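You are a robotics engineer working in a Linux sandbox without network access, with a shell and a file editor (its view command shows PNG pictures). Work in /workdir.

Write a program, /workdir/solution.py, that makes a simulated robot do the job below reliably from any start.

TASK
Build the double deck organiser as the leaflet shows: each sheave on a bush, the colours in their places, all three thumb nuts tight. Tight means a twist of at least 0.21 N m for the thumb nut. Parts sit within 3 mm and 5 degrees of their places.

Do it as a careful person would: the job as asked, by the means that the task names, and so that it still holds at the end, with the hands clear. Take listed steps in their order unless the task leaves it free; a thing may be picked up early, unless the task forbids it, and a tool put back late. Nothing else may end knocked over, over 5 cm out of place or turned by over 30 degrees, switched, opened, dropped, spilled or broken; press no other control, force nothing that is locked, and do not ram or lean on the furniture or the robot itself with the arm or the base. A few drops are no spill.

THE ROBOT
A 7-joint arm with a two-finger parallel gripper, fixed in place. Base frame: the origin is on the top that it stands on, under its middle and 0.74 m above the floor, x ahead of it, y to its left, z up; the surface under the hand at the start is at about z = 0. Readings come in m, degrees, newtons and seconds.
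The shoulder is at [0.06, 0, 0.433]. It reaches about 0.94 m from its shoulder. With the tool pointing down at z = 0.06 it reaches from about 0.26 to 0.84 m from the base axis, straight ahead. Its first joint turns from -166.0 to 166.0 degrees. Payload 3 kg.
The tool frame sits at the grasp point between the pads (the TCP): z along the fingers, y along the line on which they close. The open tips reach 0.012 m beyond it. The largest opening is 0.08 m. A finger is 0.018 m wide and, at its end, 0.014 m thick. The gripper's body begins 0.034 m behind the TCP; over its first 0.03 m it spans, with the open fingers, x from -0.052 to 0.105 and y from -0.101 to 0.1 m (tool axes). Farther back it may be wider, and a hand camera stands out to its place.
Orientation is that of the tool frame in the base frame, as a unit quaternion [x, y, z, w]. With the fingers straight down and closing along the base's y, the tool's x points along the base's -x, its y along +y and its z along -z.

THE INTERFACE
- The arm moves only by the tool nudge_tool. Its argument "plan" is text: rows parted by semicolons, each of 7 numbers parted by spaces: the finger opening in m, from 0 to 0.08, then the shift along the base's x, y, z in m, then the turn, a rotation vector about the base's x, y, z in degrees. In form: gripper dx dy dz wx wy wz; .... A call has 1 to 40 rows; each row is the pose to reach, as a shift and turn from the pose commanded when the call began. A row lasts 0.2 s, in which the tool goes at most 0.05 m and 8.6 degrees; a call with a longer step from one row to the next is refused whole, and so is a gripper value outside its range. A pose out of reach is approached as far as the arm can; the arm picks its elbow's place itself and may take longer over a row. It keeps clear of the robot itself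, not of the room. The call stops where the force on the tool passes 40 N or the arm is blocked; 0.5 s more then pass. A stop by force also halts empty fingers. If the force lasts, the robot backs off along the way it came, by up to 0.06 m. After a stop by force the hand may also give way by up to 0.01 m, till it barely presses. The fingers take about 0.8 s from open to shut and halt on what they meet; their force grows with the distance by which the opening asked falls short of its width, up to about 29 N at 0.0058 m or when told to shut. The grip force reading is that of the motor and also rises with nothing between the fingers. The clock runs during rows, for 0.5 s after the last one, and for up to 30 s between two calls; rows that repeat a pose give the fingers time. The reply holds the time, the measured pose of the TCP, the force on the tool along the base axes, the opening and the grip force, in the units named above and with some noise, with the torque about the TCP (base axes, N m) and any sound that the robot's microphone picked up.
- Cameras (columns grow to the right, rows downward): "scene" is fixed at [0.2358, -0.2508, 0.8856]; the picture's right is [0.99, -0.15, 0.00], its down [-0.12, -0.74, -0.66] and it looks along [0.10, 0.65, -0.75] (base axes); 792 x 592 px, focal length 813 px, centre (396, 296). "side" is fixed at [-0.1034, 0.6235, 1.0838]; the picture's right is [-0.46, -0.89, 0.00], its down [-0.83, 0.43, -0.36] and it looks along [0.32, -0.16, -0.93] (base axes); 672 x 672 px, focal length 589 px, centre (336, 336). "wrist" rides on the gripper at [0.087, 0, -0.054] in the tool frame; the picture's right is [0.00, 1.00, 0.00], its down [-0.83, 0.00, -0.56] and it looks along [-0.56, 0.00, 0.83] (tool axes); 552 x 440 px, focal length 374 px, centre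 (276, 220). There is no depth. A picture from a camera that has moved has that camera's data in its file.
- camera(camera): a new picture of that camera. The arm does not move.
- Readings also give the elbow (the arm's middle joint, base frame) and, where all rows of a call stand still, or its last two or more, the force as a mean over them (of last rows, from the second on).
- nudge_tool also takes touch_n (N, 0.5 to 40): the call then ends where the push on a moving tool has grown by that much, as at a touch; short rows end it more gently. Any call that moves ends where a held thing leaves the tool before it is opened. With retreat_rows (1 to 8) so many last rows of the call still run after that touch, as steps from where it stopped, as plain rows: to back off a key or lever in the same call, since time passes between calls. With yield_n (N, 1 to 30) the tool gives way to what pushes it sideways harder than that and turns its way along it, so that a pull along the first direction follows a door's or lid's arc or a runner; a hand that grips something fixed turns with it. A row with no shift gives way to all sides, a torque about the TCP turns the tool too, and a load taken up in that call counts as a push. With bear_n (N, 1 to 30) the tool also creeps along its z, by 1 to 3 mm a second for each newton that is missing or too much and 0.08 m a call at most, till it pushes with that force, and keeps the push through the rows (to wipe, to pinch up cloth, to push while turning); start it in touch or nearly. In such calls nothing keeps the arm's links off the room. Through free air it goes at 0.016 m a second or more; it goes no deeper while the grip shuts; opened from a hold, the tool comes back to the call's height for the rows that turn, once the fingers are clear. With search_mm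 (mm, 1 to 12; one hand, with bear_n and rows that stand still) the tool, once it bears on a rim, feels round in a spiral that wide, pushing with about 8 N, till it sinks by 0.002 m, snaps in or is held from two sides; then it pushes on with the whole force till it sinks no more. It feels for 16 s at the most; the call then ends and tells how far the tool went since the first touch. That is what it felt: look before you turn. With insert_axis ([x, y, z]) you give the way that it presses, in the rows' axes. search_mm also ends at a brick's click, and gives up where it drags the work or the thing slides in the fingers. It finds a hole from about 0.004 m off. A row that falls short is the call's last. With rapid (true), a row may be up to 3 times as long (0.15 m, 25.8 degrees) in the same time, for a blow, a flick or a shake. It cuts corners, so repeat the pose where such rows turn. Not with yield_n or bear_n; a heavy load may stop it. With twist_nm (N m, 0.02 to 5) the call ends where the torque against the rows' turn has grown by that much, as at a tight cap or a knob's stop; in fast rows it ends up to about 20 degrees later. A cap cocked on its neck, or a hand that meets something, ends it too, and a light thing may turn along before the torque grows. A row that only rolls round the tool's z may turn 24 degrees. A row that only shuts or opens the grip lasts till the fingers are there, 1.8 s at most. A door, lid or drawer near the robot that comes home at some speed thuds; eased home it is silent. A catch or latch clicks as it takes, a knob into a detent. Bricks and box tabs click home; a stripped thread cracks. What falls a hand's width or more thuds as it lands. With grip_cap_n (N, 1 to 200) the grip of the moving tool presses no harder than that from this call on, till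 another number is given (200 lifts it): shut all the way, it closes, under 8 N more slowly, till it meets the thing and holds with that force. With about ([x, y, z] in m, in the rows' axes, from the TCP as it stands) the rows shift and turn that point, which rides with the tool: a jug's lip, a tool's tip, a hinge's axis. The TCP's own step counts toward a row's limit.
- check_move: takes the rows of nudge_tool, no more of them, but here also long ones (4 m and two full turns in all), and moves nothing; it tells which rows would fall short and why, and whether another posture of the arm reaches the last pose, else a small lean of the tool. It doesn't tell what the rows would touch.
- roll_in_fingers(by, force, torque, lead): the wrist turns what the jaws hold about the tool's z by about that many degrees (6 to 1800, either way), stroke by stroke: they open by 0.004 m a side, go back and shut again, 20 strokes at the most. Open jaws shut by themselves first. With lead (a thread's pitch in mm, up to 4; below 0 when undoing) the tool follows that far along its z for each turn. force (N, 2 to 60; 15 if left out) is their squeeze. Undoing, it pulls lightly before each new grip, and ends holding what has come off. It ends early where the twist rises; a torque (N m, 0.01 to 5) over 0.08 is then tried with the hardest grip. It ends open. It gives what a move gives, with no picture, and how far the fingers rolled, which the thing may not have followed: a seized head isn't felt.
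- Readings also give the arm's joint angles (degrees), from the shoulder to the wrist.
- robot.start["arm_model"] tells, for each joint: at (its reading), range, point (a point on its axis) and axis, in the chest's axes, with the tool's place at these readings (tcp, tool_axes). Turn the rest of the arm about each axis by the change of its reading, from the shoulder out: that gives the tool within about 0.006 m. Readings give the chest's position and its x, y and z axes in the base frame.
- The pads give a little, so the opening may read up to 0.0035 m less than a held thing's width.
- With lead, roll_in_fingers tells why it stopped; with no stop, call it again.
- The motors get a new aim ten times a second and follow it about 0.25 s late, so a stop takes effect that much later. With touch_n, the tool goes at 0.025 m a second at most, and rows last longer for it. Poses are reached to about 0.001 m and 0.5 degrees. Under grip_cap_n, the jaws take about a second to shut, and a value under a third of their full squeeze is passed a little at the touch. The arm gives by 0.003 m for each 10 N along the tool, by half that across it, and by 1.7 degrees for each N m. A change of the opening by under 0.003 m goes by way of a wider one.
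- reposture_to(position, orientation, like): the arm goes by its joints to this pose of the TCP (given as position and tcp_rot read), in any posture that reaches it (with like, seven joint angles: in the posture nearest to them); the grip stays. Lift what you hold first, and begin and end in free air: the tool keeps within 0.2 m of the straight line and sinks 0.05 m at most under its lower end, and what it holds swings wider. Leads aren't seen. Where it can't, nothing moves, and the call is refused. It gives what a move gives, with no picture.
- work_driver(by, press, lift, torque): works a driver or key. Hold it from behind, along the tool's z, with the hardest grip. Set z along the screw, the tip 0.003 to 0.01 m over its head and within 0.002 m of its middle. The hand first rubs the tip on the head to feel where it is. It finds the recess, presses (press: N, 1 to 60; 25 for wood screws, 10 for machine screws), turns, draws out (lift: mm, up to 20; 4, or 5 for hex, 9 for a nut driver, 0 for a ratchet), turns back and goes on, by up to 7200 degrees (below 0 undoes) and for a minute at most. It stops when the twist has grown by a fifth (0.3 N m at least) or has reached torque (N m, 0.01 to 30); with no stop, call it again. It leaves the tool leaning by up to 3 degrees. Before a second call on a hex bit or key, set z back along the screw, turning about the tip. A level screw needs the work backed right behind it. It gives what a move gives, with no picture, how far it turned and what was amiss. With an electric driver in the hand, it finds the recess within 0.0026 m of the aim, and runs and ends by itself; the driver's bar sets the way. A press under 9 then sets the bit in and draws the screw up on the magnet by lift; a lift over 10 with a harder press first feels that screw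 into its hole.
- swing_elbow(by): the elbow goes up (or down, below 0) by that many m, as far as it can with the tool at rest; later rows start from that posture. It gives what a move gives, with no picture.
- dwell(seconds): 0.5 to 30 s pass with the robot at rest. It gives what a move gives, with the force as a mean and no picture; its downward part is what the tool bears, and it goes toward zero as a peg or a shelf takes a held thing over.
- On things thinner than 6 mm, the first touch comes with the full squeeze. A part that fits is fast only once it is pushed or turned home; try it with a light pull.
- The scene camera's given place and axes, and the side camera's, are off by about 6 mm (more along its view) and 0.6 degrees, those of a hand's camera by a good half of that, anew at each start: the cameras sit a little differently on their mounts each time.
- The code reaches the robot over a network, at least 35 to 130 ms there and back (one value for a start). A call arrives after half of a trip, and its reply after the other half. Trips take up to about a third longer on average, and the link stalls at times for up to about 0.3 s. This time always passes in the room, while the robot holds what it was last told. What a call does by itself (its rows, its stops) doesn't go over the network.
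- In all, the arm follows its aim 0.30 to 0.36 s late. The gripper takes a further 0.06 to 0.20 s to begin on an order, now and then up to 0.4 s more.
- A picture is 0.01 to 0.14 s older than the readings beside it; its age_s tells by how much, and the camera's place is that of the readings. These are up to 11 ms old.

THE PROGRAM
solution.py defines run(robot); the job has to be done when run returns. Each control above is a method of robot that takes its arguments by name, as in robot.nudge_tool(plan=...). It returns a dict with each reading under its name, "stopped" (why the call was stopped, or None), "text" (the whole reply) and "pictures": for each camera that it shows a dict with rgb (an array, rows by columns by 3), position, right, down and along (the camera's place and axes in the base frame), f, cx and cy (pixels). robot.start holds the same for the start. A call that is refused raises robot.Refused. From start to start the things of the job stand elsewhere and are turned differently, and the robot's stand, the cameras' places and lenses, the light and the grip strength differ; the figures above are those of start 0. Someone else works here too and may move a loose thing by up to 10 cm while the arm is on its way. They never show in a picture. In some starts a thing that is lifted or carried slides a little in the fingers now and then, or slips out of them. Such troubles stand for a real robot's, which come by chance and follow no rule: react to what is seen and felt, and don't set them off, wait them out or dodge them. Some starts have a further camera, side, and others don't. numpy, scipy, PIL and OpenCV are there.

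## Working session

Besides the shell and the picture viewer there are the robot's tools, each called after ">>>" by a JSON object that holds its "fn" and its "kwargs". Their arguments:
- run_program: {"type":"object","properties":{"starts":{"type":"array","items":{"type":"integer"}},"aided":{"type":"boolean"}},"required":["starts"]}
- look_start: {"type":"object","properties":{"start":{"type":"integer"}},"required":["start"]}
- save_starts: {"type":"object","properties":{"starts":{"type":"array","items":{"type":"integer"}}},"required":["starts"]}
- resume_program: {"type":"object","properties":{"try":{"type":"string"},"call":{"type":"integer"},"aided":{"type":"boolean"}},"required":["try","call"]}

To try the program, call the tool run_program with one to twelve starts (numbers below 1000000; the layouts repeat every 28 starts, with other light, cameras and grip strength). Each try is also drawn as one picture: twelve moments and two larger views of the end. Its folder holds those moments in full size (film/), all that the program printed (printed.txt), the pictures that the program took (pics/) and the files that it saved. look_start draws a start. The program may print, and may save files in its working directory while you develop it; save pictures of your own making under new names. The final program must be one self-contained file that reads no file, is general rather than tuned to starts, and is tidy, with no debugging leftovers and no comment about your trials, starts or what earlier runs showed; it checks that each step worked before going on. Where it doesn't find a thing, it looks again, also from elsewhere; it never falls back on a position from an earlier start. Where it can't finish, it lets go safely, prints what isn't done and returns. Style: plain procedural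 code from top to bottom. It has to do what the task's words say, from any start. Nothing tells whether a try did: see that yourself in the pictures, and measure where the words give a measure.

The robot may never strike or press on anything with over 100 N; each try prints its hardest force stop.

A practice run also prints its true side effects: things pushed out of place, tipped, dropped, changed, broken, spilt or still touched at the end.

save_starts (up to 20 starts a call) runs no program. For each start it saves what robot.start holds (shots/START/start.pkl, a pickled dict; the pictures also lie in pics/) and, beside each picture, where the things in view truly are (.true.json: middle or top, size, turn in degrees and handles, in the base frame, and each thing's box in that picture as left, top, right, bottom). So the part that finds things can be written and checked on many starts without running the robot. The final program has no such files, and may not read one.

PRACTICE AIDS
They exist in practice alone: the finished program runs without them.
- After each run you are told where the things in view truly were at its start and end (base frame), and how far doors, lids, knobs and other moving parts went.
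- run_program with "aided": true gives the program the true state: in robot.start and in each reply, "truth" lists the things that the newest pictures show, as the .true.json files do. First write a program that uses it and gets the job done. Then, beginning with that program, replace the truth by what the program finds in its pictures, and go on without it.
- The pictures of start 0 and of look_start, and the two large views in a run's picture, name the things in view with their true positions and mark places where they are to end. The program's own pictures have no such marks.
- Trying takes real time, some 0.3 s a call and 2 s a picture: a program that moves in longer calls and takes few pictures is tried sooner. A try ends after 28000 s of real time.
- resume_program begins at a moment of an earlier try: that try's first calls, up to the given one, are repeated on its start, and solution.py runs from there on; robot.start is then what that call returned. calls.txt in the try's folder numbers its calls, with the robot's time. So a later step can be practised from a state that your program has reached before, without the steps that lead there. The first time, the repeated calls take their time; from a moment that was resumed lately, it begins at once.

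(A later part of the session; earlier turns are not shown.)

>>> {"fn": "run_program", "kwargs": {"starts": [7,8,10,12,15,16,17,18,21,22,24,25], "aided": true}}

```text
start 7: the program ran to its end; ended at 1440 s after 558 calls; force stops 0; side effects: none; picture: runs/027_start7/film.png
truly, at the start (base frame, m): axle bush middle [-0.013, -0.602, 0.008], turned -20.0 degrees; red sheave middle [-0.16, -0.429, 0.007], turned -47.0 degrees; axle bush middle [0.019, -0.38, 0.008], turned -142.0 degrees; white sheave middle [0.116, -0.251, 0.007], turned -127.0 degrees; axle bush middle [0.061, -0.516, 0.008], turned 178.0 degrees; green sheave middle [0.052, -0.299, 0.007], turned 137.0 degrees; middle plate middle [0.168, -0.433, 0.017], turned 135.0 degrees; axle bush middle [0.263, -0.511, 0.008], turned -136.0 degrees; yellow sheave middle [-0.087, -0.366, 0.007], turned 39.0 degrees; axle bush middle [0.239, -0.692, 0.008], turned 122.0 degrees; blue sheave middle [-0.048, -0.437, 0.007], turned -45.0 degrees; axle bush middle [0.415, -0.566, 0.008], turned 146.0 degrees; black sheave middle [0.292, -0.417, 0.007], turned 167.0 degrees; cover plate middle [0.115, -0.486, 0.017], turned 135.0 degrees; thumb nut middle [0.212, -0.354, 0.008], turned -108.0 degrees; thumb nut middle [0.34, -0.591, 0.008], turned -68.0 degrees
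truly, at the end (base frame, m): axle bush middle [0.036, -0.565, 0.029], turned 71.0 degrees; red sheave middle [0.079, -0.61, 0.029], turned 3.0 degrees; axle bush middle [-0.009, -0.522, 0.029], turned -138.0 degrees; white sheave middle [0.035, -0.565, 0.029], turned -149.0 degrees; axle bush middle [0.079, -0.61, 0.03], turned 88.0 degrees; green sheave middle [-0.009, -0.522, 0.029], turned 48.0 degrees; middle plate middle [0.036, -0.565, 0.04], turned 135.0 degrees; axle bush middle [0.079, -0.61, 0.05], turned -136.0 degrees; yellow sheave middle [0.079, -0.61, 0.05], turned 179.0 degrees; axle bush middle [0.036, -0.566, 0.05], turned 121.0 degrees; blue sheave middle [0.035, -0.566, 0.05], turned -45.0 degrees; axle bush middle [-0.008, -0.522, 0.05], turned 146.0 degrees; black sheave middle [-0.008, -0.522, 0.05], turned 167.0 degrees; cover plate middle [0.035, -0.566, 0.061], turned 135.0 degrees; thumb nut middle [0.036, -0.566, 0.071], turned -73.0 degrees; thumb nut middle [-0.008, -0.522, 0.071], turned -38.0 degrees
the green sheave left the fingers
the cover plate left the fingers
the nut left the fingers
the organiser is built and its nuts are tight

start 8: the program ran to its end; ended at 1847 s after 757 calls; force stops 0; side effects: none; picture: runs/027_start8/film.png
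truly, at the start (base frame, m): axle bush middle [0.444, 0.465, 0.008], turned 170.0 degrees; red sheave middle [0.25, 0.264, 0.007], turned 129.0 degrees; axle bush middle [0.26, 0.578, 0.008], turned 171.0 degrees; white sheave middle [0.372, 0.166, 0.007], turned 31.0 degrees; axle bush middle [0.329, 0.574, 0.008], turned 12.0 degrees; green sheave middle [0.194, 0.163, 0.007], turned -23.0 degrees; middle plate middle [0.198, 0.448, 0.017], turned -96.0 degrees; axle bush middle [0.405, 0.691, 0.008], turned 126.0 degrees; yellow sheave middle [0.103, 0.347, 0.007], turned 122.0 degrees; axle bush middle [0.264, 0.67, 0.008], turned 125.0 degrees; blue sheave middle [0.336, 0.277, 0.007], turned 22.0 degrees; axle bush middle [0.347, 0.648, 0.008], turned -76.0 degrees; black sheave middle [0.101, 0.458, 0.007], turned -40.0 degrees; cover plate middle [0.271, 0.44, 0.017], turned -96.0 degrees; thumb nut middle [0.143, 0.577, 0.008], turned -86.0 degrees; thumb nut middle [0.056, 0.559, 0.008], turned 67.0 degrees
truly, at the end (base frame, m): axle bush middle [0.375, 0.487, 0.03], turned -98.0 degrees; red sheave middle [0.376, 0.488, 0.029], turned 145.0 degrees; axle bush middle [0.375, 0.363, 0.029], turned -107.0 degrees; white sheave middle [0.375, 0.425, 0.029], turned 53.0 degrees; axle bush middle [0.375, 0.425, 0.029], turned 12.0 degrees; green sheave middle [0.376, 0.363, 0.029], turned -25.0 degrees; middle plate middle [0.376, 0.426, 0.04], turned -90.0 degrees; axle bush middle [0.375, 0.425, 0.05], turned 112.0 degrees; yellow sheave middle [0.376, 0.487, 0.05], turned 15.0 degrees; axle bush middle [0.375, 0.363, 0.05], turned 125.0 degrees; blue sheave middle [0.375, 0.425, 0.05], turned 22.0 degrees; axle bush middle [0.375, 0.487, 0.05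], turned -76.0 degrees; black sheave middle [0.375, 0.364, 0.05], turned -57.0 degrees; cover plate middle [0.375, 0.426, 0.061], turned -90.0 degrees; thumb nut middle [0.375, 0.487, 0.071], turned -106.0 degrees; thumb nut middle [0.375, 0.363, 0.071], turned 39.0 degrees
the bush left the fingers
the bush left the fingers
the yellow sheave left the fingers
the cover plate left the fingers
the cover plate left the fingers
the organiser is built and its nuts are tight

start 10: the program ran to its end; ended at 1686 s after 886 calls; force stops 0; side effects: none; picture: runs/027_start10/film.png
truly, at the start (base frame, m): axle bush middle [0.071, 0.66, 0.008], turned -132.0 degrees; red sheave middle [0.191, 0.252, 0.007], turned 32.0 degrees; axle bush middle [0.214, 0.151, 0.008], turned 5.0 degrees; white sheave middle [0.306, 0.172, 0.007], turned 141.0 degrees; axle bush middle [0.392, 0.357, 0.008], turned -22.0 degrees; green sheave middle [0.109, 0.269, 0.007], turned -179.0 degrees; middle plate middle [0.138, 0.425, 0.017], turned -90.0 degrees; axle bush middle [0.389, 0.534, 0.008], turned -47.0 degrees; yellow sheave middle [0.047, 0.36, 0.007], turned -170.0 degrees; axle bush middle [0.27, 0.437, 0.008], turned 100.0 degrees; blue sheave middle [0.331, 0.252, 0.007], turned -11.0 degrees; axle bush middle [0.173, 0.652, 0.008], turned 28.0 degrees; black sheave middle [-0.008, 0.509, 0.007], turned 120.0 degrees; cover plate middle [0.212, 0.425, 0.017], turned -90.0 degrees; thumb nut middle [0.07, 0.489, 0.008], turned 162.0 degrees; thumb nut middle [0.321, 0.694, 0.008], turned 4.0 degrees
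truly, at the end (base frame, m): axle bush middle [0.325, 0.363, 0.051], turned -133.0 degrees; red sheave middle [0.325, 0.488, 0.029], turned -149.0 degrees; axle bush middle [0.325, 0.425, 0.051], turned -75.0 degrees; white sheave middle [0.325, 0.425, 0.029], turned 151.0 degrees; axle bush middle [0.325, 0.425, 0.03], turned -57.0 degrees; green sheave middle [0.324, 0.362, 0.029], turned 26.0 degrees; middle plate middle [0.325, 0.426, 0.04], turned 90.0 degrees; axle bush middle [0.325, 0.363, 0.03], turned 133.0 degrees; yellow sheave middle [0.138, 0.458, 0.007], turned 163.0 degrees; axle bush middle [0.325, 0.487, 0.03], turned 13.0 degrees; blue sheave middle [0.331, 0.252, 0.007], turned -11.0 degrees; axle bush middle [0.325, 0.488, 0.051], turned 28.0 degrees; black sheave middle [-0.008, 0.509, 0.007], turned 120.0 degrees; cover plate middle [0.22, 0.433, 0.017], turned -82.0 degrees; thumb nut middle [0.07, 0.489, 0.008], turned 162.0 degrees; thumb nut middle [0.321, 0.694, 0.008], turned 4.0 degrees
the bush left the fingers
the bush left the fingers
the red sheave left the fingers
the middle plate left the fingers
the yellow sheave left the fingers
not done: yellow sheave, blue sheave, black sheave, cover plate, nut, nut, nut

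start 12: the program ran to its end; ended at 1726 s after 707 calls; force stops 0; side effects: none; picture: runs/027_start12/film.png
truly, at the start (base frame, m): axle bush middle [0.321, 0.343, 0.008], turned -148.0 degrees; red sheave middle [0.344, 0.184, 0.007], turned 141.0 degrees; axle bush middle [0.412, 0.671, 0.008], turned 177.0 degrees; white sheave middle [0.361, 0.268, 0.007], turned -5.0 degrees; axle bush middle [0.176, 0.684, 0.008], turned -56.0 degrees; green sheave middle [0.047, 0.353, 0.007], turned -117.0 degrees; middle plate middle [0.187, 0.428, 0.017], turned -88.0 degrees; axle bush middle [0.386, 0.6, 0.008], turned -3.0 degrees; yellow sheave middle [0.225, 0.158, 0.007], turned 65.0 degrees; axle bush middle [0.262, 0.558, 0.008], turned -72.0 degrees; blue sheave middle [0.428, 0.227, 0.007], turned 178.0 degrees; axle bush middle [0.214, 0.577, 0.008], turned 5.0 degrees; black sheave middle [0.262, 0.286, 0.007], turned -99.0 degrees; cover plate middle [0.26, 0.43, 0.017], turned -88.0 degrees; thumb nut middle [0.082, 0.626, 0.008], turned -65.0 degrees; thumb nut middle [0.16, 0.56, 0.008], turned -83.0 degrees
truly, at the end (base frame, m): axle bush middle [0.375, 0.487, 0.029], turned 75.0 degrees; red sheave middle [0.375, 0.487, 0.029], turned -58.0 degrees; axle bush middle [0.375, 0.425, 0.05], turned 172.0 degrees; white sheave middle [0.375, 0.426, 0.029], turned -5.0 degrees; axle bush middle [0.375, 0.363, 0.05], turned -55.0 degrees; green sheave middle [0.375, 0.363, 0.029], turned -117.0 degrees; middle plate middle [0.375, 0.426, 0.04], turned -90.0 degrees; axle bush middle [0.375, 0.363, 0.03], turned -44.0 degrees; yellow sheave middle [0.375, 0.487, 0.05], turned -148.0 degrees; axle bush middle [0.375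, 0.425, 0.029], turned -54.0 degrees; blue sheave middle [0.375, 0.426, 0.05], turned -137.0 degrees; axle bush middle [0.375, 0.487, 0.05], turned 24.0 degrees; black sheave middle [0.375, 0.363, 0.05], turned -99.0 degrees; cover plate middle [0.375, 0.425, 0.061], turned -90.0 degrees; thumb nut middle [0.375, 0.363, 0.071], turned -148.0 degrees; thumb nut middle [0.375, 0.425, 0.071], turned 55.0 degrees
the bush left the fingers
the middle plate left the fingers
the nut left the fingers
the nut left the fingers
the organiser is built and its nuts are tight

start 15: the program ran to its end; ended at 1617 s after 669 calls; force stops 0; side effects: none; picture: runs/027_start15/film.png
truly, at the start (base frame, m): axle bush middle [0.802, 0.189, 0.008], turned 85.0 degrees; red sheave middle [0.434, -0.204, 0.007], turned -26.0 degrees; axle bush middle [0.633, 0.319, 0.008], turned 176.0 degrees; white sheave middle [0.367, -0.111, 0.007], turned 128.0 degrees; axle bush middle [0.579, 0.121, 0.008], turned 60.0 degrees; green sheave middle [0.337, 0.029, 0.007], turned 148.0 degrees; middle plate middle [0.433, 0.167, 0.017], turned -135.0 degrees; axle bush middle [0.649, 0.196, 0.008], turned 101.0 degrees; yellow sheave middle [0.266, -0.037, 0.007], turned -122.0 degrees; axle bush middle [0.42, -0.004, 0.008], turned 86.0 degrees; blue sheave middle [0.294, 0.191, 0.007], turned 88.0 degrees; axle bush middle [0.696, 0.291, 0.008], turned -124.0 degrees; black sheave middle [0.523, 0.296, 0.007], turned 88.0 degrees; cover plate middle [0.486, 0.115, 0.017], turned -135.0 degrees; thumb nut middle [0.698, 0.216, 0.008], turned -154.0 degrees; thumb nut middle [0.481, 0.361, 0.008], turned 130.0 degrees
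truly, at the end (base frame, m): axle bush middle [0.609, 0.079, 0.05], turned -150.0 degrees; red sheave middle [0.609, 0.079, 0.029], turned -21.0 degrees; axle bush middle [0.522, -0.008, 0.05], turned 176.0 degrees; white sheave middle [0.565, 0.035, 0.029], turned -79.0 degrees; axle bush middle [0.609, 0.079, 0.029], turned -30.0 degrees; green sheave middle [0.522, -0.008, 0.029], turned 148.0 degrees; middle plate middle [0.566, 0.036, 0.04], turned -135.0 degrees; axle bush middle [0.522, -0.008, 0.029], turned 101.0 degrees; yellow sheave middle [0.609, 0.079, 0.05], turned 92.0 degrees; axle bush middle [0.566, 0.036, 0.029], turned 105.0 degrees; blue sheave middle [0.565, 0.035, 0.05], turned 89.0 degrees; axle bush middle [0.565, 0.035, 0.05], turned 113.0 degrees; black sheave middle [0.521, -0.008, 0.05], turned 87.0 degrees; cover plate middle [0.566, 0.035, 0.061], turned -136.0 degrees; thumb nut middle [0.566, 0.035, 0.071], turned -174.0 degrees; thumb nut middle [0.522, -0.009, 0.071], turned 107.0 degrees
the cover plate left the fingers
the nut left the fingers
the nut left the fingers
the organiser is built and its nuts are tight

start 16: the program ran to its end; ended at 1595 s after 617 calls; force stops 0; side effects: none; picture: runs/027_start16/film.png
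truly, at the start (base frame, m): axle bush middle [0.361, 0.02, 0.008], turned -4.0 degrees; red sheave middle [0.467, -0.093, 0.007], turned -108.0 degrees; axle bush middle [0.393, 0.208, 0.008], turned 114.0 degrees; white sheave middle [0.354, -0.129, 0.007], turned -39.0 degrees; axle bush middle [0.562, 0.222, 0.008], turned -31.0 degrees; green sheave middle [0.309, -0.051, 0.007], turned 140.0 degrees; middle plate middle [0.432, 0.154, 0.017], turned -136.0 degrees; axle bush middle [0.609, 0.202, 0.008], turned 135.0 degrees; yellow sheave middle [0.298, 0.24, 0.007], turned -12.0 degrees; axle bush middle [0.421, 0.278, 0.008], turned 132.0 degrees; blue sheave middle [0.418, -0.206, 0.007], turned -152.0 degrees; axle bush middle [0.73, 0.155, 0.008], turned 95.0 degrees; black sheave middle [0.298, 0.066, 0.007], turned -147.0 degrees; cover plate middle [0.483, 0.101, 0.017], turned -136.0 degrees; thumb nut middle [0.805, 0.181, 0.008], turned 75.0 degrees; thumb nut middle [0.652, 0.327, 0.008], turned 64.0 degrees
truly, at the end (base frame, m): axle bush middle [0.61, 0.079, 0.05], turned -2.0 degrees; red sheave middle [0.609, 0.079, 0.029], turned -152.0 degrees; axle bush middle [0.566, 0.036, 0.05], turned 113.0 degrees; white sheave middle [0.566, 0.036, 0.029], turned -39.0 degrees; axle bush middle [0.566, 0.035, 0.029], turned -31.0 degrees; green sheave middle [0.522, -0.008, 0.029], turned 143.0 degrees; middle plate middle [0.566, 0.036, 0.04], turned -135.0 degrees; axle bush middle [0.609, 0.079, 0.03], turned 155.0 degrees; yellow sheave middle [0.61, 0.08, 0.05], turned -12.0 degrees; axle bush middle [0.522, -0.008, 0.05], turned 67.0 degrees; blue sheave middle [0.566, 0.035, 0.05], turned -142.0 degrees; axle bush middle [0.522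, -0.009, 0.029], turned 60.0 degrees; black sheave middle [0.522, -0.008, 0.05], turned -147.0 degrees; cover plate middle [0.565, 0.035, 0.061], turned -135.0 degrees; thumb nut middle [0.566, 0.035, 0.071], turned -54.0 degrees; thumb nut middle [0.522, -0.009, 0.071], turned 36.0 degrees
the green sheave left the fingers
the middle plate left the fingers
the bush left the fingers
the cover plate left the fingers
the organiser is built and its nuts are tight

start 17: the program ran to its end; ended at 1574 s after 810 calls; force stops 0; side effects: none; picture: runs/027_start17/film.png
truly, at the start (base frame, m): axle bush middle [0.121, 0.551, 0.008], turned -33.0 degrees; red sheave middle [0.039, 0.486, 0.007], turned 0.0 degrees; axle bush middle [0.431, 0.662, 0.008], turned 106.0 degrees; white sheave middle [0.469, 0.136, 0.007], turned -58.0 degrees; axle bush middle [0.204, 0.219, 0.008], turned 133.0 degrees; green sheave middle [0.083, 0.309, 0.007], turned -156.0 degrees; middle plate middle [0.193, 0.473, 0.017], turned -84.0 degrees; axle bush middle [0.37, 0.64, 0.008], turned -4.0 degrees; yellow sheave middle [0.269, 0.297, 0.007], turned 38.0 degrees; axle bush middle [0.289, 0.678, 0.008], turned -63.0 degrees; blue sheave middle [0.378, 0.226, 0.007], turned -147.0 degrees; axle bush middle [0.169, 0.638, 0.008], turned 2.0 degrees; black sheave middle [0.276, 0.179, 0.007], turned -131.0 degrees; cover plate middle [0.266, 0.481, 0.017], turned -84.0 degrees; thumb nut middle [0.05, 0.597, 0.008], turned -26.0 degrees; thumb nut middle [0.361, 0.593, 0.008], turned -122.0 degrees
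truly, at the end (base frame, m): axle bush middle [0.375, 0.426, 0.051], turned -58.0 degrees; red sheave middle [0.375, 0.487, 0.029], turned -126.0 degrees; axle bush middle [0.375, 0.425, 0.03], turned 90.0 degrees; white sheave middle [0.376, 0.425, 0.029], turned -42.0 degrees; axle bush middle [0.375, 0.487, 0.051], turned -8.0 degrees; green sheave middle [0.375, 0.363, 0.029], turned 64.0 degrees; middle plate middle [0.375, 0.426, 0.04], turned -90.0 degrees; axle bush middle [0.375, 0.487, 0.03], turned 119.0 degrees; yellow sheave middle [0.375, 0.488, 0.05], turned 43.0 degrees; axle bush middle [0.375, 0.363, 0.03], turned -43.0 degrees; blue sheave middle [0.375, 0.426, 0.05], turned -122.0 degrees; axle bush middle [0.375, 0.363, 0.051], turned -42.0 degrees; black sheave middle [0.375, 0.363, 0.05], turned -120.0 degrees; cover plate middle [0.266, 0.481, 0.017], turned -84.0 degrees; thumb nut middle [0.05, 0.597, 0.008], turned -26.0 degrees; thumb nut middle [0.361, 0.593, 0.008], turned -122.0 degrees
the red sheave left the fingers
the bush left the fingers
the black sheave left the fingers
not done: black sheave, cover plate, nut, nut, nut

start 18: the program ran to its end; ended at 1638 s after 633 calls; force stops 0; side effects: none; picture: runs/027_start18/film.png
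truly, at the start (base frame, m): axle bush middle [0.058, 0.574, 0.008], turned 108.0 degrees; red sheave middle [0.234, 0.255, 0.007], turned 19.0 degrees; axle bush middle [0.328, 0.7, 0.008], turned -93.0 degrees; white sheave middle [0.475, 0.158, 0.007], turned 122.0 degrees; axle bush middle [0.071, 0.67, 0.008], turned 123.0 degrees; green sheave middle [0.082, 0.384, 0.007], turned 152.0 degrees; middle plate middle [0.188, 0.425, 0.017], turned -90.0 degrees; axle bush middle [0.341, 0.621, 0.008], turned 19.0 degrees; yellow sheave middle [0.317, 0.215, 0.007], turned -162.0 degrees; axle bush middle [0.316, 0.386, 0.008], turned -98.0 degrees; blue sheave middle [0.421, 0.27, 0.007], turned 59.0 degrees; axle bush middle [0.155, 0.589, 0.008], turned 7.0 degrees; black sheave middle [0.086, 0.471, 0.007], turned -40.0 degrees; cover plate middle [0.262, 0.425, 0.017], turned -90.0 degrees; thumb nut middle [0.43, 0.404, 0.008], turned -29.0 degrees; thumb nut middle [0.329, 0.564, 0.008], turned -45.0 degrees
truly, at the end (base frame, m): axle bush middle [0.375, 0.425, 0.05], turned 107.0 degrees; red sheave middle [0.375, 0.488, 0.029], turned 19.0 degrees; axle bush middle [0.375, 0.488, 0.05], turned -36.0 degrees; white sheave middle [0.375, 0.426, 0.029], turned 123.0 degrees; axle bush middle [0.375, 0.364, 0.05], turned 124.0 degrees; green sheave middle [0.375, 0.363, 0.029], turned 152.0 degrees; middle plate middle [0.375, 0.425, 0.04], turned 90.0 degrees; axle bush middle [0.375, 0.426, 0.03], turned 19.0 degrees; yellow sheave middle [0.375, 0.488, 0.05], turned -132.0 degrees; axle bush middle [0.375, 0.488, 0.03], turned -156.0 degrees; blue sheave middle [0.374, 0.426, 0.05], turned 169.0 degrees; axle bush middle [0.375, 0.363, 0.029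], turned 8.0 degrees; black sheave middle [0.375, 0.364, 0.05], turned -39.0 degrees; cover plate middle [0.375, 0.425, 0.061], turned -90.0 degrees; thumb nut middle [0.375, 0.487, 0.071], turned 43.0 degrees; thumb nut middle [0.375, 0.425, 0.071], turned -61.0 degrees
the bush left the fingers
the middle plate left the fingers
the cover plate left the fingers
the organiser is built and its nuts are tight

start 21: the program ran to its end; ended at 1465 s after 584 calls; force stops 0; side effects: none; picture: runs/027_start21/film.png
truly, at the start (base frame, m): axle bush middle [0.332, -0.611, 0.008], turned -108.0 degrees; red sheave middle [0.035, -0.329, 0.007], turned -44.0 degrees; axle bush middle [0.265, -0.577, 0.008], turned -161.0 degrees; white sheave middle [0.177, -0.334, 0.007], turned 137.0 degrees; axle bush middle [0.233, -0.365, 0.008], turned 52.0 degrees; green sheave middle [0.007, -0.242, 0.007], turned 147.0 degrees; middle plate middle [0.156, -0.429, 0.017], turned 128.0 degrees; axle bush middle [0.332, -0.438, 0.008], turned 120.0 degrees; yellow sheave middle [-0.062, -0.3, 0.007], turned 131.0 degrees; axle bush middle [0.278, -0.402, 0.008], turned 62.0 degrees; blue sheave middle [-0.101, -0.406, 0.007], turned -88.0 degrees; axle bush middle [0.258, -0.676, 0.008], turned 77.0 degrees; black sheave middle [0.128, -0.231, 0.007], turned 159.0 degrees; cover plate middle [0.098, -0.475, 0.017], turned 128.0 degrees; thumb nut middle [0.176, -0.667, 0.008], turned -42.0 degrees; thumb nut middle [0.299, -0.536, 0.008], turned 180.0 degrees
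truly, at the end (base frame, m): axle bush middle [0.035, -0.566, 0.05], turned 115.0 degrees; red sheave middle [0.08, -0.61, 0.029], turned -44.0 degrees; axle bush middle [0.08, -0.61, 0.029], turned 150.0 degrees; white sheave middle [0.036, -0.566, 0.029], turned -169.0 degrees; axle bush middle [-0.009, -0.522, 0.029], turned 52.0 degrees; green sheave middle [-0.009, -0.522, 0.029], turned 146.0 degrees; middle plate middle [0.035, -0.566, 0.04], turned 135.0 degrees; axle bush middle [-0.008, -0.522, 0.05], turned 120.0 degrees; yellow sheave middle [0.079, -0.61, 0.05], turned 130.0 degrees; axle bush middle [0.079, -0.61, 0.05], turned 62.0 degrees; blue sheave middle [0.036, -0.566, 0.05], turned -123.0 degrees; axle bush middle [0.036, -0.566, 0.029], turned 84.0 degrees; black sheave middle [-0.008, -0.522, 0.05], turned 154.0 degrees; cover plate middle [0.036, -0.565, 0.061], turned 135.0 degrees; thumb nut middle [0.036, -0.566, 0.071], turned -53.0 degrees; thumb nut middle [-0.008, -0.522, 0.071], turned 140.0 degrees
the middle plate left the fingers
the bush left the fingers
the cover plate left the fingers
the nut left the fingers
the organiser is built and its nuts are tight

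start 22: the program ran to its end; ended at 2875 s after 922 calls; force stops 5, the hardest at 53 N; side effects: none; picture: runs/027_start22/film.png
truly, at the start (base frame, m): axle bush middle [0.131, 0.282, 0.008], turned 108.0 degrees; red sheave middle [0.082, 0.419, 0.007], turned 98.0 degrees; axle bush middle [0.176, 0.677, 0.008], turned 177.0 degrees; white sheave middle [0.47, 0.133, 0.007], turned -54.0 degrees; axle bush middle [0.181, 0.623, 0.008], turned -174.0 degrees; green sheave middle [0.415, 0.246, 0.007], turned 168.0 degrees; middle plate middle [0.188, 0.425, 0.017], turned -90.0 degrees; axle bush middle [0.335, 0.59, 0.008], turned -120.0 degrees; yellow sheave middle [0.264, 0.27, 0.007], turned 95.0 degrees; axle bush middle [0.12, 0.627, 0.008], turned 122.0 degrees; blue sheave middle [0.356, 0.165, 0.007], turned -141.0 degrees; axle bush middle [0.321, 0.371, 0.008], turned 15.0 degrees; black sheave middle [0.185, 0.27, 0.007], turned -90.0 degrees; cover plate middle [0.262, 0.425, 0.017], turned -90.0 degrees; thumb nut middle [0.229, 0.556, 0.008], turned -117.0 degrees; thumb nut middle [0.255, 0.645, 0.008], turned 29.0 degrees
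truly, at the end (base frame, m): axle bush middle [0.131, 0.282, 0.008], turned 108.0 degrees; red sheave middle [0.375, 0.488, 0.029], turned 98.0 degrees; axle bush middle [0.176, 0.677, 0.008], turned 177.0 degrees; white sheave middle [0.375, 0.426, 0.029], turned -39.0 degrees; axle bush middle [0.375, 0.363, 0.03], turned -154.0 degrees; green sheave middle [0.375, 0.363, 0.029], turned -156.0 degrees; middle plate middle [0.188, 0.425, 0.017], turned -90.0 degrees; axle bush middle [0.375, 0.425, 0.03], turned -120.0 degrees; yellow sheave middle [0.264, 0.27, 0.007], turned 95.0 degrees; axle bush middle [0.12, 0.627, 0.008], turned 122.0 degrees; blue sheave middle [0.356, 0.165, 0.007], turned -141.0 degrees; axle bush middle [0.375, 0.487, 0.03], turned -75.0 degrees; black sheave middle [0.185, 0.27, 0.007], turned -90.0 degrees; cover plate middle [0.262, 0.425, 0.017], turned -90.0 degrees; thumb nut middle [0.229, 0.556, 0.008], turned -117.0 degrees; thumb nut middle [0.255, 0.645, 0.008], turned 29.0 degrees
the bush left the fingers
the green sheave left the fingers
not done: green sheave, middle plate, bush, bush, bush, yellow sheave, blue sheave, black sheave, cover plate, nut, nut, nut

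start 24: the program ran to its end; ended at 1799 s after 1013 calls; force stops 0; side effects: none; picture: runs/027_start24/film.png
truly, at the start (base frame, m): axle bush middle [0.082, 0.609, 0.008], turned 115.0 degrees; red sheave middle [0.216, 0.193, 0.007], turned -78.0 degrees; axle bush middle [0.323, 0.494, 0.008], turned 128.0 degrees; white sheave middle [0.444, 0.147, 0.007], turned 152.0 degrees; axle bush middle [0.432, 0.279, 0.008], turned -18.0 degrees; green sheave middle [0.071, 0.373, 0.007], turned 50.0 degrees; middle plate middle [0.188, 0.425, 0.017], turned -90.0 degrees; axle bush middle [0.237, 0.579, 0.008], turned 39.0 degrees; yellow sheave middle [0.322, 0.151, 0.007], turned -90.0 degrees; axle bush middle [0.027, 0.519, 0.008], turned 34.0 degrees; blue sheave middle [0.366, 0.231, 0.007], turned 0.0 degrees; axle bush middle [0.435, 0.604, 0.008], turned -3.0 degrees; black sheave middle [0.262, 0.278, 0.007], turned -57.0 degrees; cover plate middle [0.262, 0.425, 0.017], turned -90.0 degrees; thumb nut middle [0.155, 0.568, 0.008], turned 26.0 degrees; thumb nut middle [0.285, 0.663, 0.008], turned 89.0 degrees
truly, at the end (base frame, m): axle bush middle [0.375, 0.425, 0.051], turned 115.0 degrees; red sheave middle [0.375, 0.488, 0.029], turned -143.0 degrees; axle bush middle [0.375, 0.487, 0.03], turned 23.0 degrees; white sheave middle [0.375, 0.426, 0.029], turned 67.0 degrees; axle bush middle [0.375, 0.425, 0.03], turned 82.0 degrees; green sheave middle [0.375, 0.363, 0.029], turned 51.0 degrees; middle plate middle [0.375, 0.425, 0.04], turned -90.0 degrees; axle bush middle [0.375, 0.487, 0.051], turned 40.0 degrees; yellow sheave middle [0.375, 0.487, 0.05], turned 12.0 degrees; axle bush middle [0.375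, 0.364, 0.051], turned -58.0 degrees; blue sheave middle [0.375, 0.426, 0.05], turned 11.0 degrees; axle bush middle [0.375, 0.363, 0.03], turned 75.0 degrees; black sheave middle [0.375, 0.364, 0.05], turned -67.0 degrees; cover plate middle [0.261, 0.425, 0.017], turned -90.0 degrees; thumb nut middle [0.155, 0.568, 0.008], turned 26.0 degrees; thumb nut middle [0.285, 0.663, 0.008], turned 89.0 degrees
the bush left the fingers
the middle plate left the fingers
the bush left the fingers
the black sheave left the fingers
not done: black sheave, cover plate, nut, nut, nut

start 25: the program ran to its end; ended at 1730 s after 702 calls; force stops 0; side effects: none; picture: runs/027_start25/film.png
truly, at the start (base frame, m): axle bush middle [0.637, -0.261, 0.008], turned 15.0 degrees; red sheave middle [0.247, -0.293, 0.007], turned 34.0 degrees; axle bush middle [0.593, -0.411, 0.008], turned 12.0 degrees; white sheave middle [0.141, -0.519, 0.007], turned -57.0 degrees; axle bush middle [0.399, -0.442, 0.008], turned 71.0 degrees; green sheave middle [0.173, -0.203, 0.007], turned -168.0 degrees; middle plate middle [0.411, -0.194, 0.017], turned -178.0 degrees; axle bush middle [0.573, -0.325, 0.008], turned 35.0 degrees; yellow sheave middle [0.152, -0.401, 0.007], turned -4.0 degrees; axle bush middle [0.393, -0.107, 0.008], turned -134.0 degrees; blue sheave middle [0.16, -0.316, 0.007], turned 79.0 degrees; axle bush middle [0.58, -0.148, 0.008], turned -62.0 degrees; black sheave middle [0.253, -0.188, 0.007], turned -163.0 degrees; cover plate middle [0.413, -0.268, 0.017], turned -178.0 degrees; thumb nut middle [0.324, -0.076, 0.008], turned 160.0 degrees; thumb nut middle [0.672, -0.35, 0.008], turned 171.0 degrees
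truly, at the end (base frame, m): axle bush middle [0.487, -0.375, 0.05], turned 73.0 degrees; red sheave middle [0.487, -0.375, 0.029], turned 34.0 degrees; axle bush middle [0.363, -0.375, 0.029], turned 77.0 degrees; white sheave middle [0.425, -0.375, 0.029], turned 97.0 degrees; axle bush middle [0.487, -0.375, 0.029], turned 162.0 degrees; green sheave middle [0.363, -0.376, 0.029], turned -153.0 degrees; middle plate middle [0.425, -0.375, 0.04], turned -180.0 degrees; axle bush middle [0.425, -0.375, 0.029], turned 35.0 degrees; yellow sheave middle [0.487, -0.375, 0.05], turned -10.0 degrees; axle bush middle [0.425, -0.375, 0.05], turned 147.0 degrees; blue sheave middle [0.424, -0.375, 0.05], turned -68.0 degrees; axle bush middle [0.363, -0.375, 0.05], turned -62.0 degrees; black sheave middle [0.362, -0.375, 0.05], turned -163.0 degrees; cover plate middle [0.424, -0.375, 0.061], turned 180.0 degrees; thumb nut middle [0.425, -0.375, 0.071], turned 126.0 degrees; thumb nut middle [0.487, -0.375, 0.071], turned 174.0 degrees
the bush left the fingers
the bush left the fingers
the cover plate left the fingers
the nut left the fingers
the nut left the fingers
the organiser is built and its nuts are tight
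```

```bash
cd /workdir && ls && wc -l src/*.py
```

```text
__pycache__
base0.npy
base1.npy
base13.npy
base19.npy
base3.npy
base7.npy
cal.pkl
calib0.py
conv.py
dev.py
ed.py
f1.py
f2.py
f3.py
lib0.py
lib1.py
mech1.py
mk.sh
mkd.sh
mont.py
pics
r1.py
r10.py
r11.py
r12.py
r2.py
r3.py
r4.py
r5.py
r6.py
r7.py
r8.py
r9.py
runs
sd.sh
shots
sm.sh
solution.py
src
src_v1
start0
t.py
t2.py
t3.py
t4.py
t5.py
t6.py
t7.py
t8.py
t9.py
u1.py
u2.py
u3.py
u4.py
u5.py
u6.py
u7.py
u8.py
v
    82 src/a_head.py
   118 src/b_move.py
    94 src/c_pic.py
   126 src/d_cal.py
   149 src/e_parts.py
   242 src/f_room.py
    51 src/g_survey.py
   208 src/g_tumble.py
   363 src/h_plan.py
   538 src/i_work.py
    51 src/z_collect.py
    55 src/z_dev.py
    27 src/z_drop.py
    29 src/z_nut.py
    42 src/z_probe.py
    33 src/z_reach.py
  2208 total
```

```bash
cd /workdir && cat src/a_head.py src/b_move.py src/c_pic.py
```

```text
"""Build the double deck organiser: bushes, sheaves, two plates and three thumb nuts.

The wrist camera finds the base, the parts and what stands in the way. Each part is
looked at closely, gripped, felt onto its stud and checked before the next one. A part
that has fallen is searched for, set upright on a clear spot and taken from there.

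Lengths are in metres and angles in degrees. A pose is (x, y, z, yaw, roll, tilt): the
tool points down, turned by yaw; roll lifts one finger, and tilt leans the tool about the
line on which the fingers close. A part has its middle "at" and "axes", with z along its bore.
"""
import cv2
import numpy as np
from scipy import ndimage
from scipy.optimize import least_squares, linear_sum_assignment
from scipy.spatial.transform import Rotation

UP = np.array([0.0, 0.0, 1.0])
TOOL_DOWN = np.diag([-1.0, 1.0, -1.0])

# The base, in its own frame: x along the studs toward the orange label.
WOOD = (0.119, 0.039, 0.016)  # half length, half width, top
BED = (0.0946, 0.0246, 0.022)
BED_EDGE = (0.0178, 0.0203)  # heights of its outline on a side that faces the camera, and on one that does not
LABEL_X = 0.108
STUDS = (0.062, 0.0, -0.062)
STUD_TOP = 0.080

CAMERA_IN_TOOL = np.array([0.0866, 0.0, -0.0532])
CAMERA_AXES = np.array([[0.0, -0.8262, -0.5634], [1.0, 0.0, 0.0], [0.0, -0.5634, 0.8262]])
YAW_RANGE = (-100.0, 190.0)  # what the last joint allows, counted from the tool's bearing
HIGH, NEAR = 0.40, 0.36  # height and radius at which the arm may swing before it knows the room

WIDE_LOOKS = ((-0.42, 0.14, 0.45, -30, 5), (-0.33, 0.17, 0.45, -5, 3), (-0.28, 0.06, 0.46, -10, 20), (-0.12, -0.19, 0.46, 0, 25),
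              (0.10, -0.20, 0.46, 0, 25), (0.10, 0.03, 0.46, 0, 25), (-0.12, 0.03, 0.46, 0, 25),
              (0.0, 0.17, 0.44, 10, 0), (0.14, -0.16, 0.45, 90, 12), (-0.04, -0.16, 0.46, 175, 15),
              (0.14, 0.0, 0.45, 80, 12))
CLOSE_LOOKS = ((0.0, 0.0, 0.30, 90, 15), (-0.02, 0.0, 0.22, 90, 10), (0.0, 0.0, 0.22, 45, 5),
               (0.0, 0.0, 0.24, 0, 25), (0.0, 0.0, 0.22, -40, 5), (0.0, 0.0, 0.19, -85, 0), (0.0, 0.0, 0.19, 95, 0))

RINGS = {"bush": (0.010, 0.0045, 0.015), "sheave": (0.025, 0.0105, 0.014),
         "nut": (0.014, 0.004, 0.015)}  # radius, bore radius, height
PLATE = (0.095, 0.020, 0.006)  # half length, half width, thickness
PLATE_HOLE = 0.005
COLLAR = (0.009, 0.005)  # under the nut's head: radius, height
WIDTH = {"plate": 2 * PLATE[1], **{kind: 2 * sizes[0] for kind, sizes in RINGS.items()}}
HEIGHT = {"plate": PLATE[2], **{kind: sizes[2] for kind, sizes in RINGS.items()}}
CHAMFERS = {"bush": 0.0012, "sheave": 0.0008, "nut": 0.0004, "plate": 0.0008}  # edges show so far below the top
RACK_TOP = 0.014
HUES = {"red": 0.0, "yellow": 45.0, "green": 135.0, "blue": 215.0}
CELL = 0.002
BOARD_TOP = 0.29
STAND = ((-0.20, -0.135, 0.06), (0.146, 0.212, 0.102))  # corners of the slab under the robot
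COLUMN = 0.085  # radius of the robot under its shoulder
WALL_GAP = 0.011  # from the table's edge to the wall behind it
WORK_AREA = (0.43, 0.48)  # how far from the base its parts can lie

# The hand, in the tool's frame: corners of boxes, and how thick a finger is up from its tip.
HAND = (((-0.022, -0.104, -0.100), (0.022, 0.101, -0.035)), ((-0.032, -0.075, -0.100), (0.032, 0.075, -0.060)),
        ((-0.052, -0.016, -0.085), (-0.030, 0.016, -0.045)), ((0.030, -0.012, -0.100), (0.090, 0.012, -0.075)),
        ((-0.030, -0.085, -0.150), (0.030, -0.040, -0.105)))
CAMERA_BODY = ((-0.016, -0.011, -0.030), (0.016, 0.013, -0.002))
FINGER = ((0.012, 0.016), (0.0, 0.019), (-0.012, 0.023), (-0.024, 0.026))
TIP = 0.012
PAD = 0.006  # the point of the pads that is put on a part lies so far from the tips
SHOULDER = np.array([0.06, 0.0, 0.433])
EASY_REACH, FULL_REACH = (0.25, 0.68), (0.205, 0.716)  # from the shoulder to the wrist
MARGINS = (0.002, 0.004, 0.006, 0.008, 0.012)
HOVER = 0.085
TILTS = (0, 6, -6, 12, -12, 18, -18, 25, -25, 35, 43, 50)
ROLLS = (0, 6, -6, 12, -12, 20, -20, 28, -28)
STEEP_TILTS = (-32, -38, -44, 58, 66)  # with the finger tips on top of a part
DRAGS = (0.012, 0.024, 0.036, 0.048)

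# From the leaflet: each layer's parts from the orange label on, and the height at which they sit.
LAYERS = ((("bush",) * 3, 0.022), (("red sheave", "white sheave", "green sheave"), 0.022), (("middle plate",), 0.037),
          (("bush",) * 3, 0.043), (("yellow sheave", "blue sheave", "black sheave"), 0.043), (("cover plate",), 0.058),
          (("nut",) * 3, 0.064))
LOWEST_TCP = STUD_TOP - 0.0335  # keeps the palm off the stud
NUT_START = 0.072
PITCH = 1.25
SEATING_TWIST = 0.18
TWISTS = (0.36, 0.36, 0.33, 0.30, 0.27, 0.25)  # N m, the lower ones for fingers that slip on the nut


# ---------------------------------------------------------------- moving the arm

def turn_z(angle):
    return Rotation.from_euler("z", angle, degrees=True).as_matrix()


def tool_axes(pose):
    """Rotation matrix of the tool at a pose, or matrices at an array of poses."""
    return Rotation.from_euler("ZXY", np.asarray(pose)[..., 3:], degrees=True).as_matrix() @ TOOL_DOWN


def bearing(point):
    return np.degrees(np.arctan2(point[1], point[0]))


def wrap(angle):
    return (angle + 180.0) % 360.0 - 180.0


def yaw_within_range(yaw, point):
    """The same yaw, counted so that the last joint stays nearest to its middle."""
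    middle = bearing(point) + np.mean(YAW_RANGE)
    return middle + wrap(yaw - middle)


def yaws_round(point, first, step):
    """The yaws that the last joint allows at a point, in steps from the first."""
    yaws = yaw_within_range(first + np.arange(0.0, 360.0, step), point)
    return yaws[abs(yaws - bearing(point) - np.mean(YAW_RANGE)) < np.ptp(YAW_RANGE) / 2]


def turned_poses(yaws, rolls, tilts):
    """Poses at the origin with every combination of these angles."""
    angles = np.stack(np.meshgrid(yaws, rolls, tilts), axis=-1).reshape(-1, 3)
    return np.column_stack([np.zeros(angles.shape), angles])


def shifted(pose, shift):
    return pose + np.r_[shift, 0.0, 0.0, 0.0]


def measured_axes(job):
    return Rotation.from_quat(job["reading"]["tcp_rot"]).as_matrix()


def adopt_measured_pose(job):
    """After a stop the commanded pose is no longer the one asked for."""
    reading = job["reading"]
    axes = measured_axes(job)
    yaw, roll, tilt = Rotation.from_matrix(axes @ TOOL_DOWN).as_euler("ZXY", degrees=True)
    by_joint = bearing(reading["position"]) - reading["joint angles"][6]
    job["pose"] = np.r_[reading["position"], by_joint + wrap(yaw - by_joint), roll, tilt]
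    job["axes"] = axes
    job["settled"] = 1


def between(start, goal, shares):
    """Poses on the way from start to goal; long ways bend round the robot's stand."""
    shares = np.asarray(shares)[:, None]
    poses = start + shares * (goal - start)
    ends = np.array([[np.hypot(*p[:2]), np.radians(bearing(p))] for p in (start, goal)])
    if abs(ends[1, 1] - ends[0, 1]) > 0.35:
        radius, angle = (ends[0] + shares * (ends[1] - ends[0])).T
        poses[:, 0], poses[:, 1] = radius * np.cos(angle), radius * np.sin(angle)
    return poses


def plan_text(job, poses):
    turns = Rotation.from_matrix(tool_axes(poses) @ job["axes"].T).as_rotvec(degrees=True)
    rows = np.column_stack([np.full(len(poses), job["opening"]), poses[:, :3] - job["pose"][:3], turns])
    return ";".join(" ".join(f"{value:.5f}" for value in row) for row in rows)


def send(job, poses, **options):
    """Run one call of rows. True if it ran to its end."""
    reading = job["robot"].nudge_tool(plan=plan_text(job, poses), **options)
    job["reading"] = reading
    miss = np.array(reading["position"]) - poses[-1, :3]
    if reading["stopped"] or "out of reach" in reading["text"]:
        adopt_measured_pose(job)
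        return False
    moved = np.linalg.norm(poses[-1] - job["pose"]) > 1e-6
    job["pose"], job["axes"] = poses[-1].copy(), tool_axes(poses[-1])
    if moved and np.linalg.norm(reading["force"]) < 3.0 and np.linalg.norm(miss) < 0.008:
        job["settled"] = min(job["settled"] + 1, 6)
        job["pose"][:3] += miss / job["settled"]
    return True


def move(job, goal, step=0.04, **options):
    """Go to a pose, starting and ending softly. True if nothing stopped the arm."""
    start = job["pose"].copy()
    way = between(start, goal, np.linspace(0, 1, 9))
    length = np.linalg.norm(np.diff(way[:, :3], axis=0), axis=1).max() * 8
    turn = np.linalg.norm(goal[3:] - start[3:])
    count = int(max(2, np.ceil(1.5 * max(length / step, turn / 7.5))))
    shares = np.arange(1, count + 1) / count
    poses = between(start, goal, shares ** 2 * (3 - 2 * shares))
    calls = int(np.ceil(max(count / 38, turn / 110)))
    return all(send(job, rows, **options) for rows in np.array_split(poses, calls))


def set_fingers(job, opening):
    job["opening"] = opening
    send(job, job["pose"][None])
    return job["reading"]["opening"]


def objection(job, waypoints):
    """Why the arm cannot follow these poses from where it is; empty if it can."""
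    ends = [job["pose"], *waypoints]
    poses = []
    for start, goal in zip(ends, ends[1:]):
        count = 1 + int(max(np.linalg.norm(goal[:3] - start[:3]) / 0.15, abs(goal[3] - start[3]) / 50))
        poses.extend(between(start, goal, np.arange(1, count + 1) / count))
    return job["robot"].check_move(plan=plan_text(job, np.array(poses))).get("would fall short", "")


# ---------------------------------------------------------------- pictures

def picture_edges(rgb):
    """Edges of a picture as doubled directions, in two channels."""
    level = cv2.GaussianBlur(np.log(rgb.astype(np.float32) + 25.0), (0, 0), 1.0)
    dx, dy = (cv2.Sobel(level, -1, n, 1 - n, scale=1 / 8) for n in (1, 0))
    xx, yy, xy = ((a * b).sum(axis=2) for a, b in ((dx, dx), (dy, dy), (dx, dy)))
    return np.dstack([xx - yy, 2 * xy]) / (xx + yy + 0.003)[..., None]


def take_view(job):
    """A wrist picture with the tool's pose; the lower corners show only the fingers."""
    picture = job["robot"].camera(camera="wrist")["pictures"]["wrist"]
    axes = np.column_stack([picture["right"], picture["down"], picture["along"]])
    rgb = np.ascontiguousarray(picture["rgb"])
    height, width = rgb.shape[:2]
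    rows, columns = np.mgrid[:height, :width]
    gap = 0.27 * width * job["reading"]["opening"] / 0.08 - 0.05 * width
    fingers = (rows > 0.70 * height) & (abs(columns - picture["cx"]) > gap)
    view = {"rgb": rgb, "f": picture["f"], "centre": np.array([picture["cx"], picture["cy"]]),
            "tcp": np.array(job["reading"]["position"]), "free": ~fingers, "edges": picture_edges(rgb),
            "tool": Rotation.from_matrix(axes @ CAMERA_AXES.T).as_matrix()}
    return place_camera(view, job["mount"])


def place_camera(view, mount):
    """Set the camera's place and axes from the tool's pose and the mount's error."""
    view["eye"] = view["tcp"] + view["tool"] @ (CAMERA_IN_TOOL + mount[:3])
    view["axes"] = view["tool"] @ CAMERA_AXES @ cv2.Rodrigues(np.array(mount[3:6]))[0]
    return view


def project(view, points):
    local = (points - view["eye"]) @ view["axes"]
    return view["centre"] + view["f"] * local[..., :2] / np.maximum(local[..., 2:], 1e-4)


def rays(view, pixels):
    local = np.column_stack([(pixels - view["centre"]) / view["f"], np.ones(len(pixels))])
    return local @ view["axes"].T / np.linalg.norm(local, axis=1)[:, None]


def sample(image, pixels):
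    """Values of an image at a two-dimensional array of pixels; zero outside it."""
    pixels = np.clip(pixels, -9.0, 9999.0).astype(np.float32)
    return cv2.remap(image.astype(np.float32, copy=False), pixels, None, cv2.INTER_LINEAR)


def level_grid(centre, half, cell, height, yaw=0.0):
    """Points of a level grid, rows along its y and columns along its x."""
    counts = np.round(np.broadcast_to(half, 2) / cell)
    x, y = np.meshgrid(*(np.arange(-n, n + 1) * cell for n in counts))
    return np.dstack([x, y, np.zeros_like(x)]) @ turn_z(yaw).T + [centre[0], centre[1], height]


def from_above(view, grid):
    """The picture laid onto a grid, and where on the grid it shows anything."""
    pixels = project(view, grid)
    return sample(view["rgb"], pixels), sample(view["free"], pixels) > 0.99


def redness(rgb):
    return (rgb[..., 0] - rgb[..., 1]) / (rgb[..., 0] + rgb[..., 1] + 20.0)


def box_mean(image, half, cell):
    size = tuple(2 * int(round(h / cell)) + 1 for h in half)
    return cv2.blur(image, size, borderType=cv2.BORDER_CONSTANT), size[0] * size[1]


def band_mean(image, inner, outer, cell):
    (a, small), (b, large) = box_mean(image, inner, cell), box_mean(image, outer, cell)
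    return (b * large - a * small) / (large - small)


def spot_base(view, centre, half, yaws, cell):
    """Best match for a dark bed in a wooden frame: (score, x, y, yaw)."""
    best = (-1.0, 0.0, 0.0, 0.0)
    for yaw in yaws:
        grid = level_grid(centre, half, cell, 0.018, yaw)
        rgb, seen = from_above(view, grid)
        if not seen.any():
            continue
        grey = rgb.mean(axis=2)
        wood = np.clip((redness(rgb) - np.median(redness(rgb)[seen]).clip(0, 0.06) - 0.08) / 0.1, 0, 1) * seen
        dark = np.clip((0.75 - grey / np.percentile(grey[seen], 70)) / 0.25, 0, 1) * (1 - wood) * seen
        score = (band_mean(wood, (0.098, 0.027), (0.117, 0.037), cell)
                 * abs(box_mean(dark, (0.092, 0.021), cell)[0]) ** 0.5
                 * (1 - band_mean(np.maximum(wood, ~seen), (0.122, 0.043), (0.134, 0.055), cell)))
        row, column = np.unravel_index(score.argmax(), score.shape)
        best = max(best, (float(score[row, column]), *grid[row, column, :2], yaw))
    return best
```

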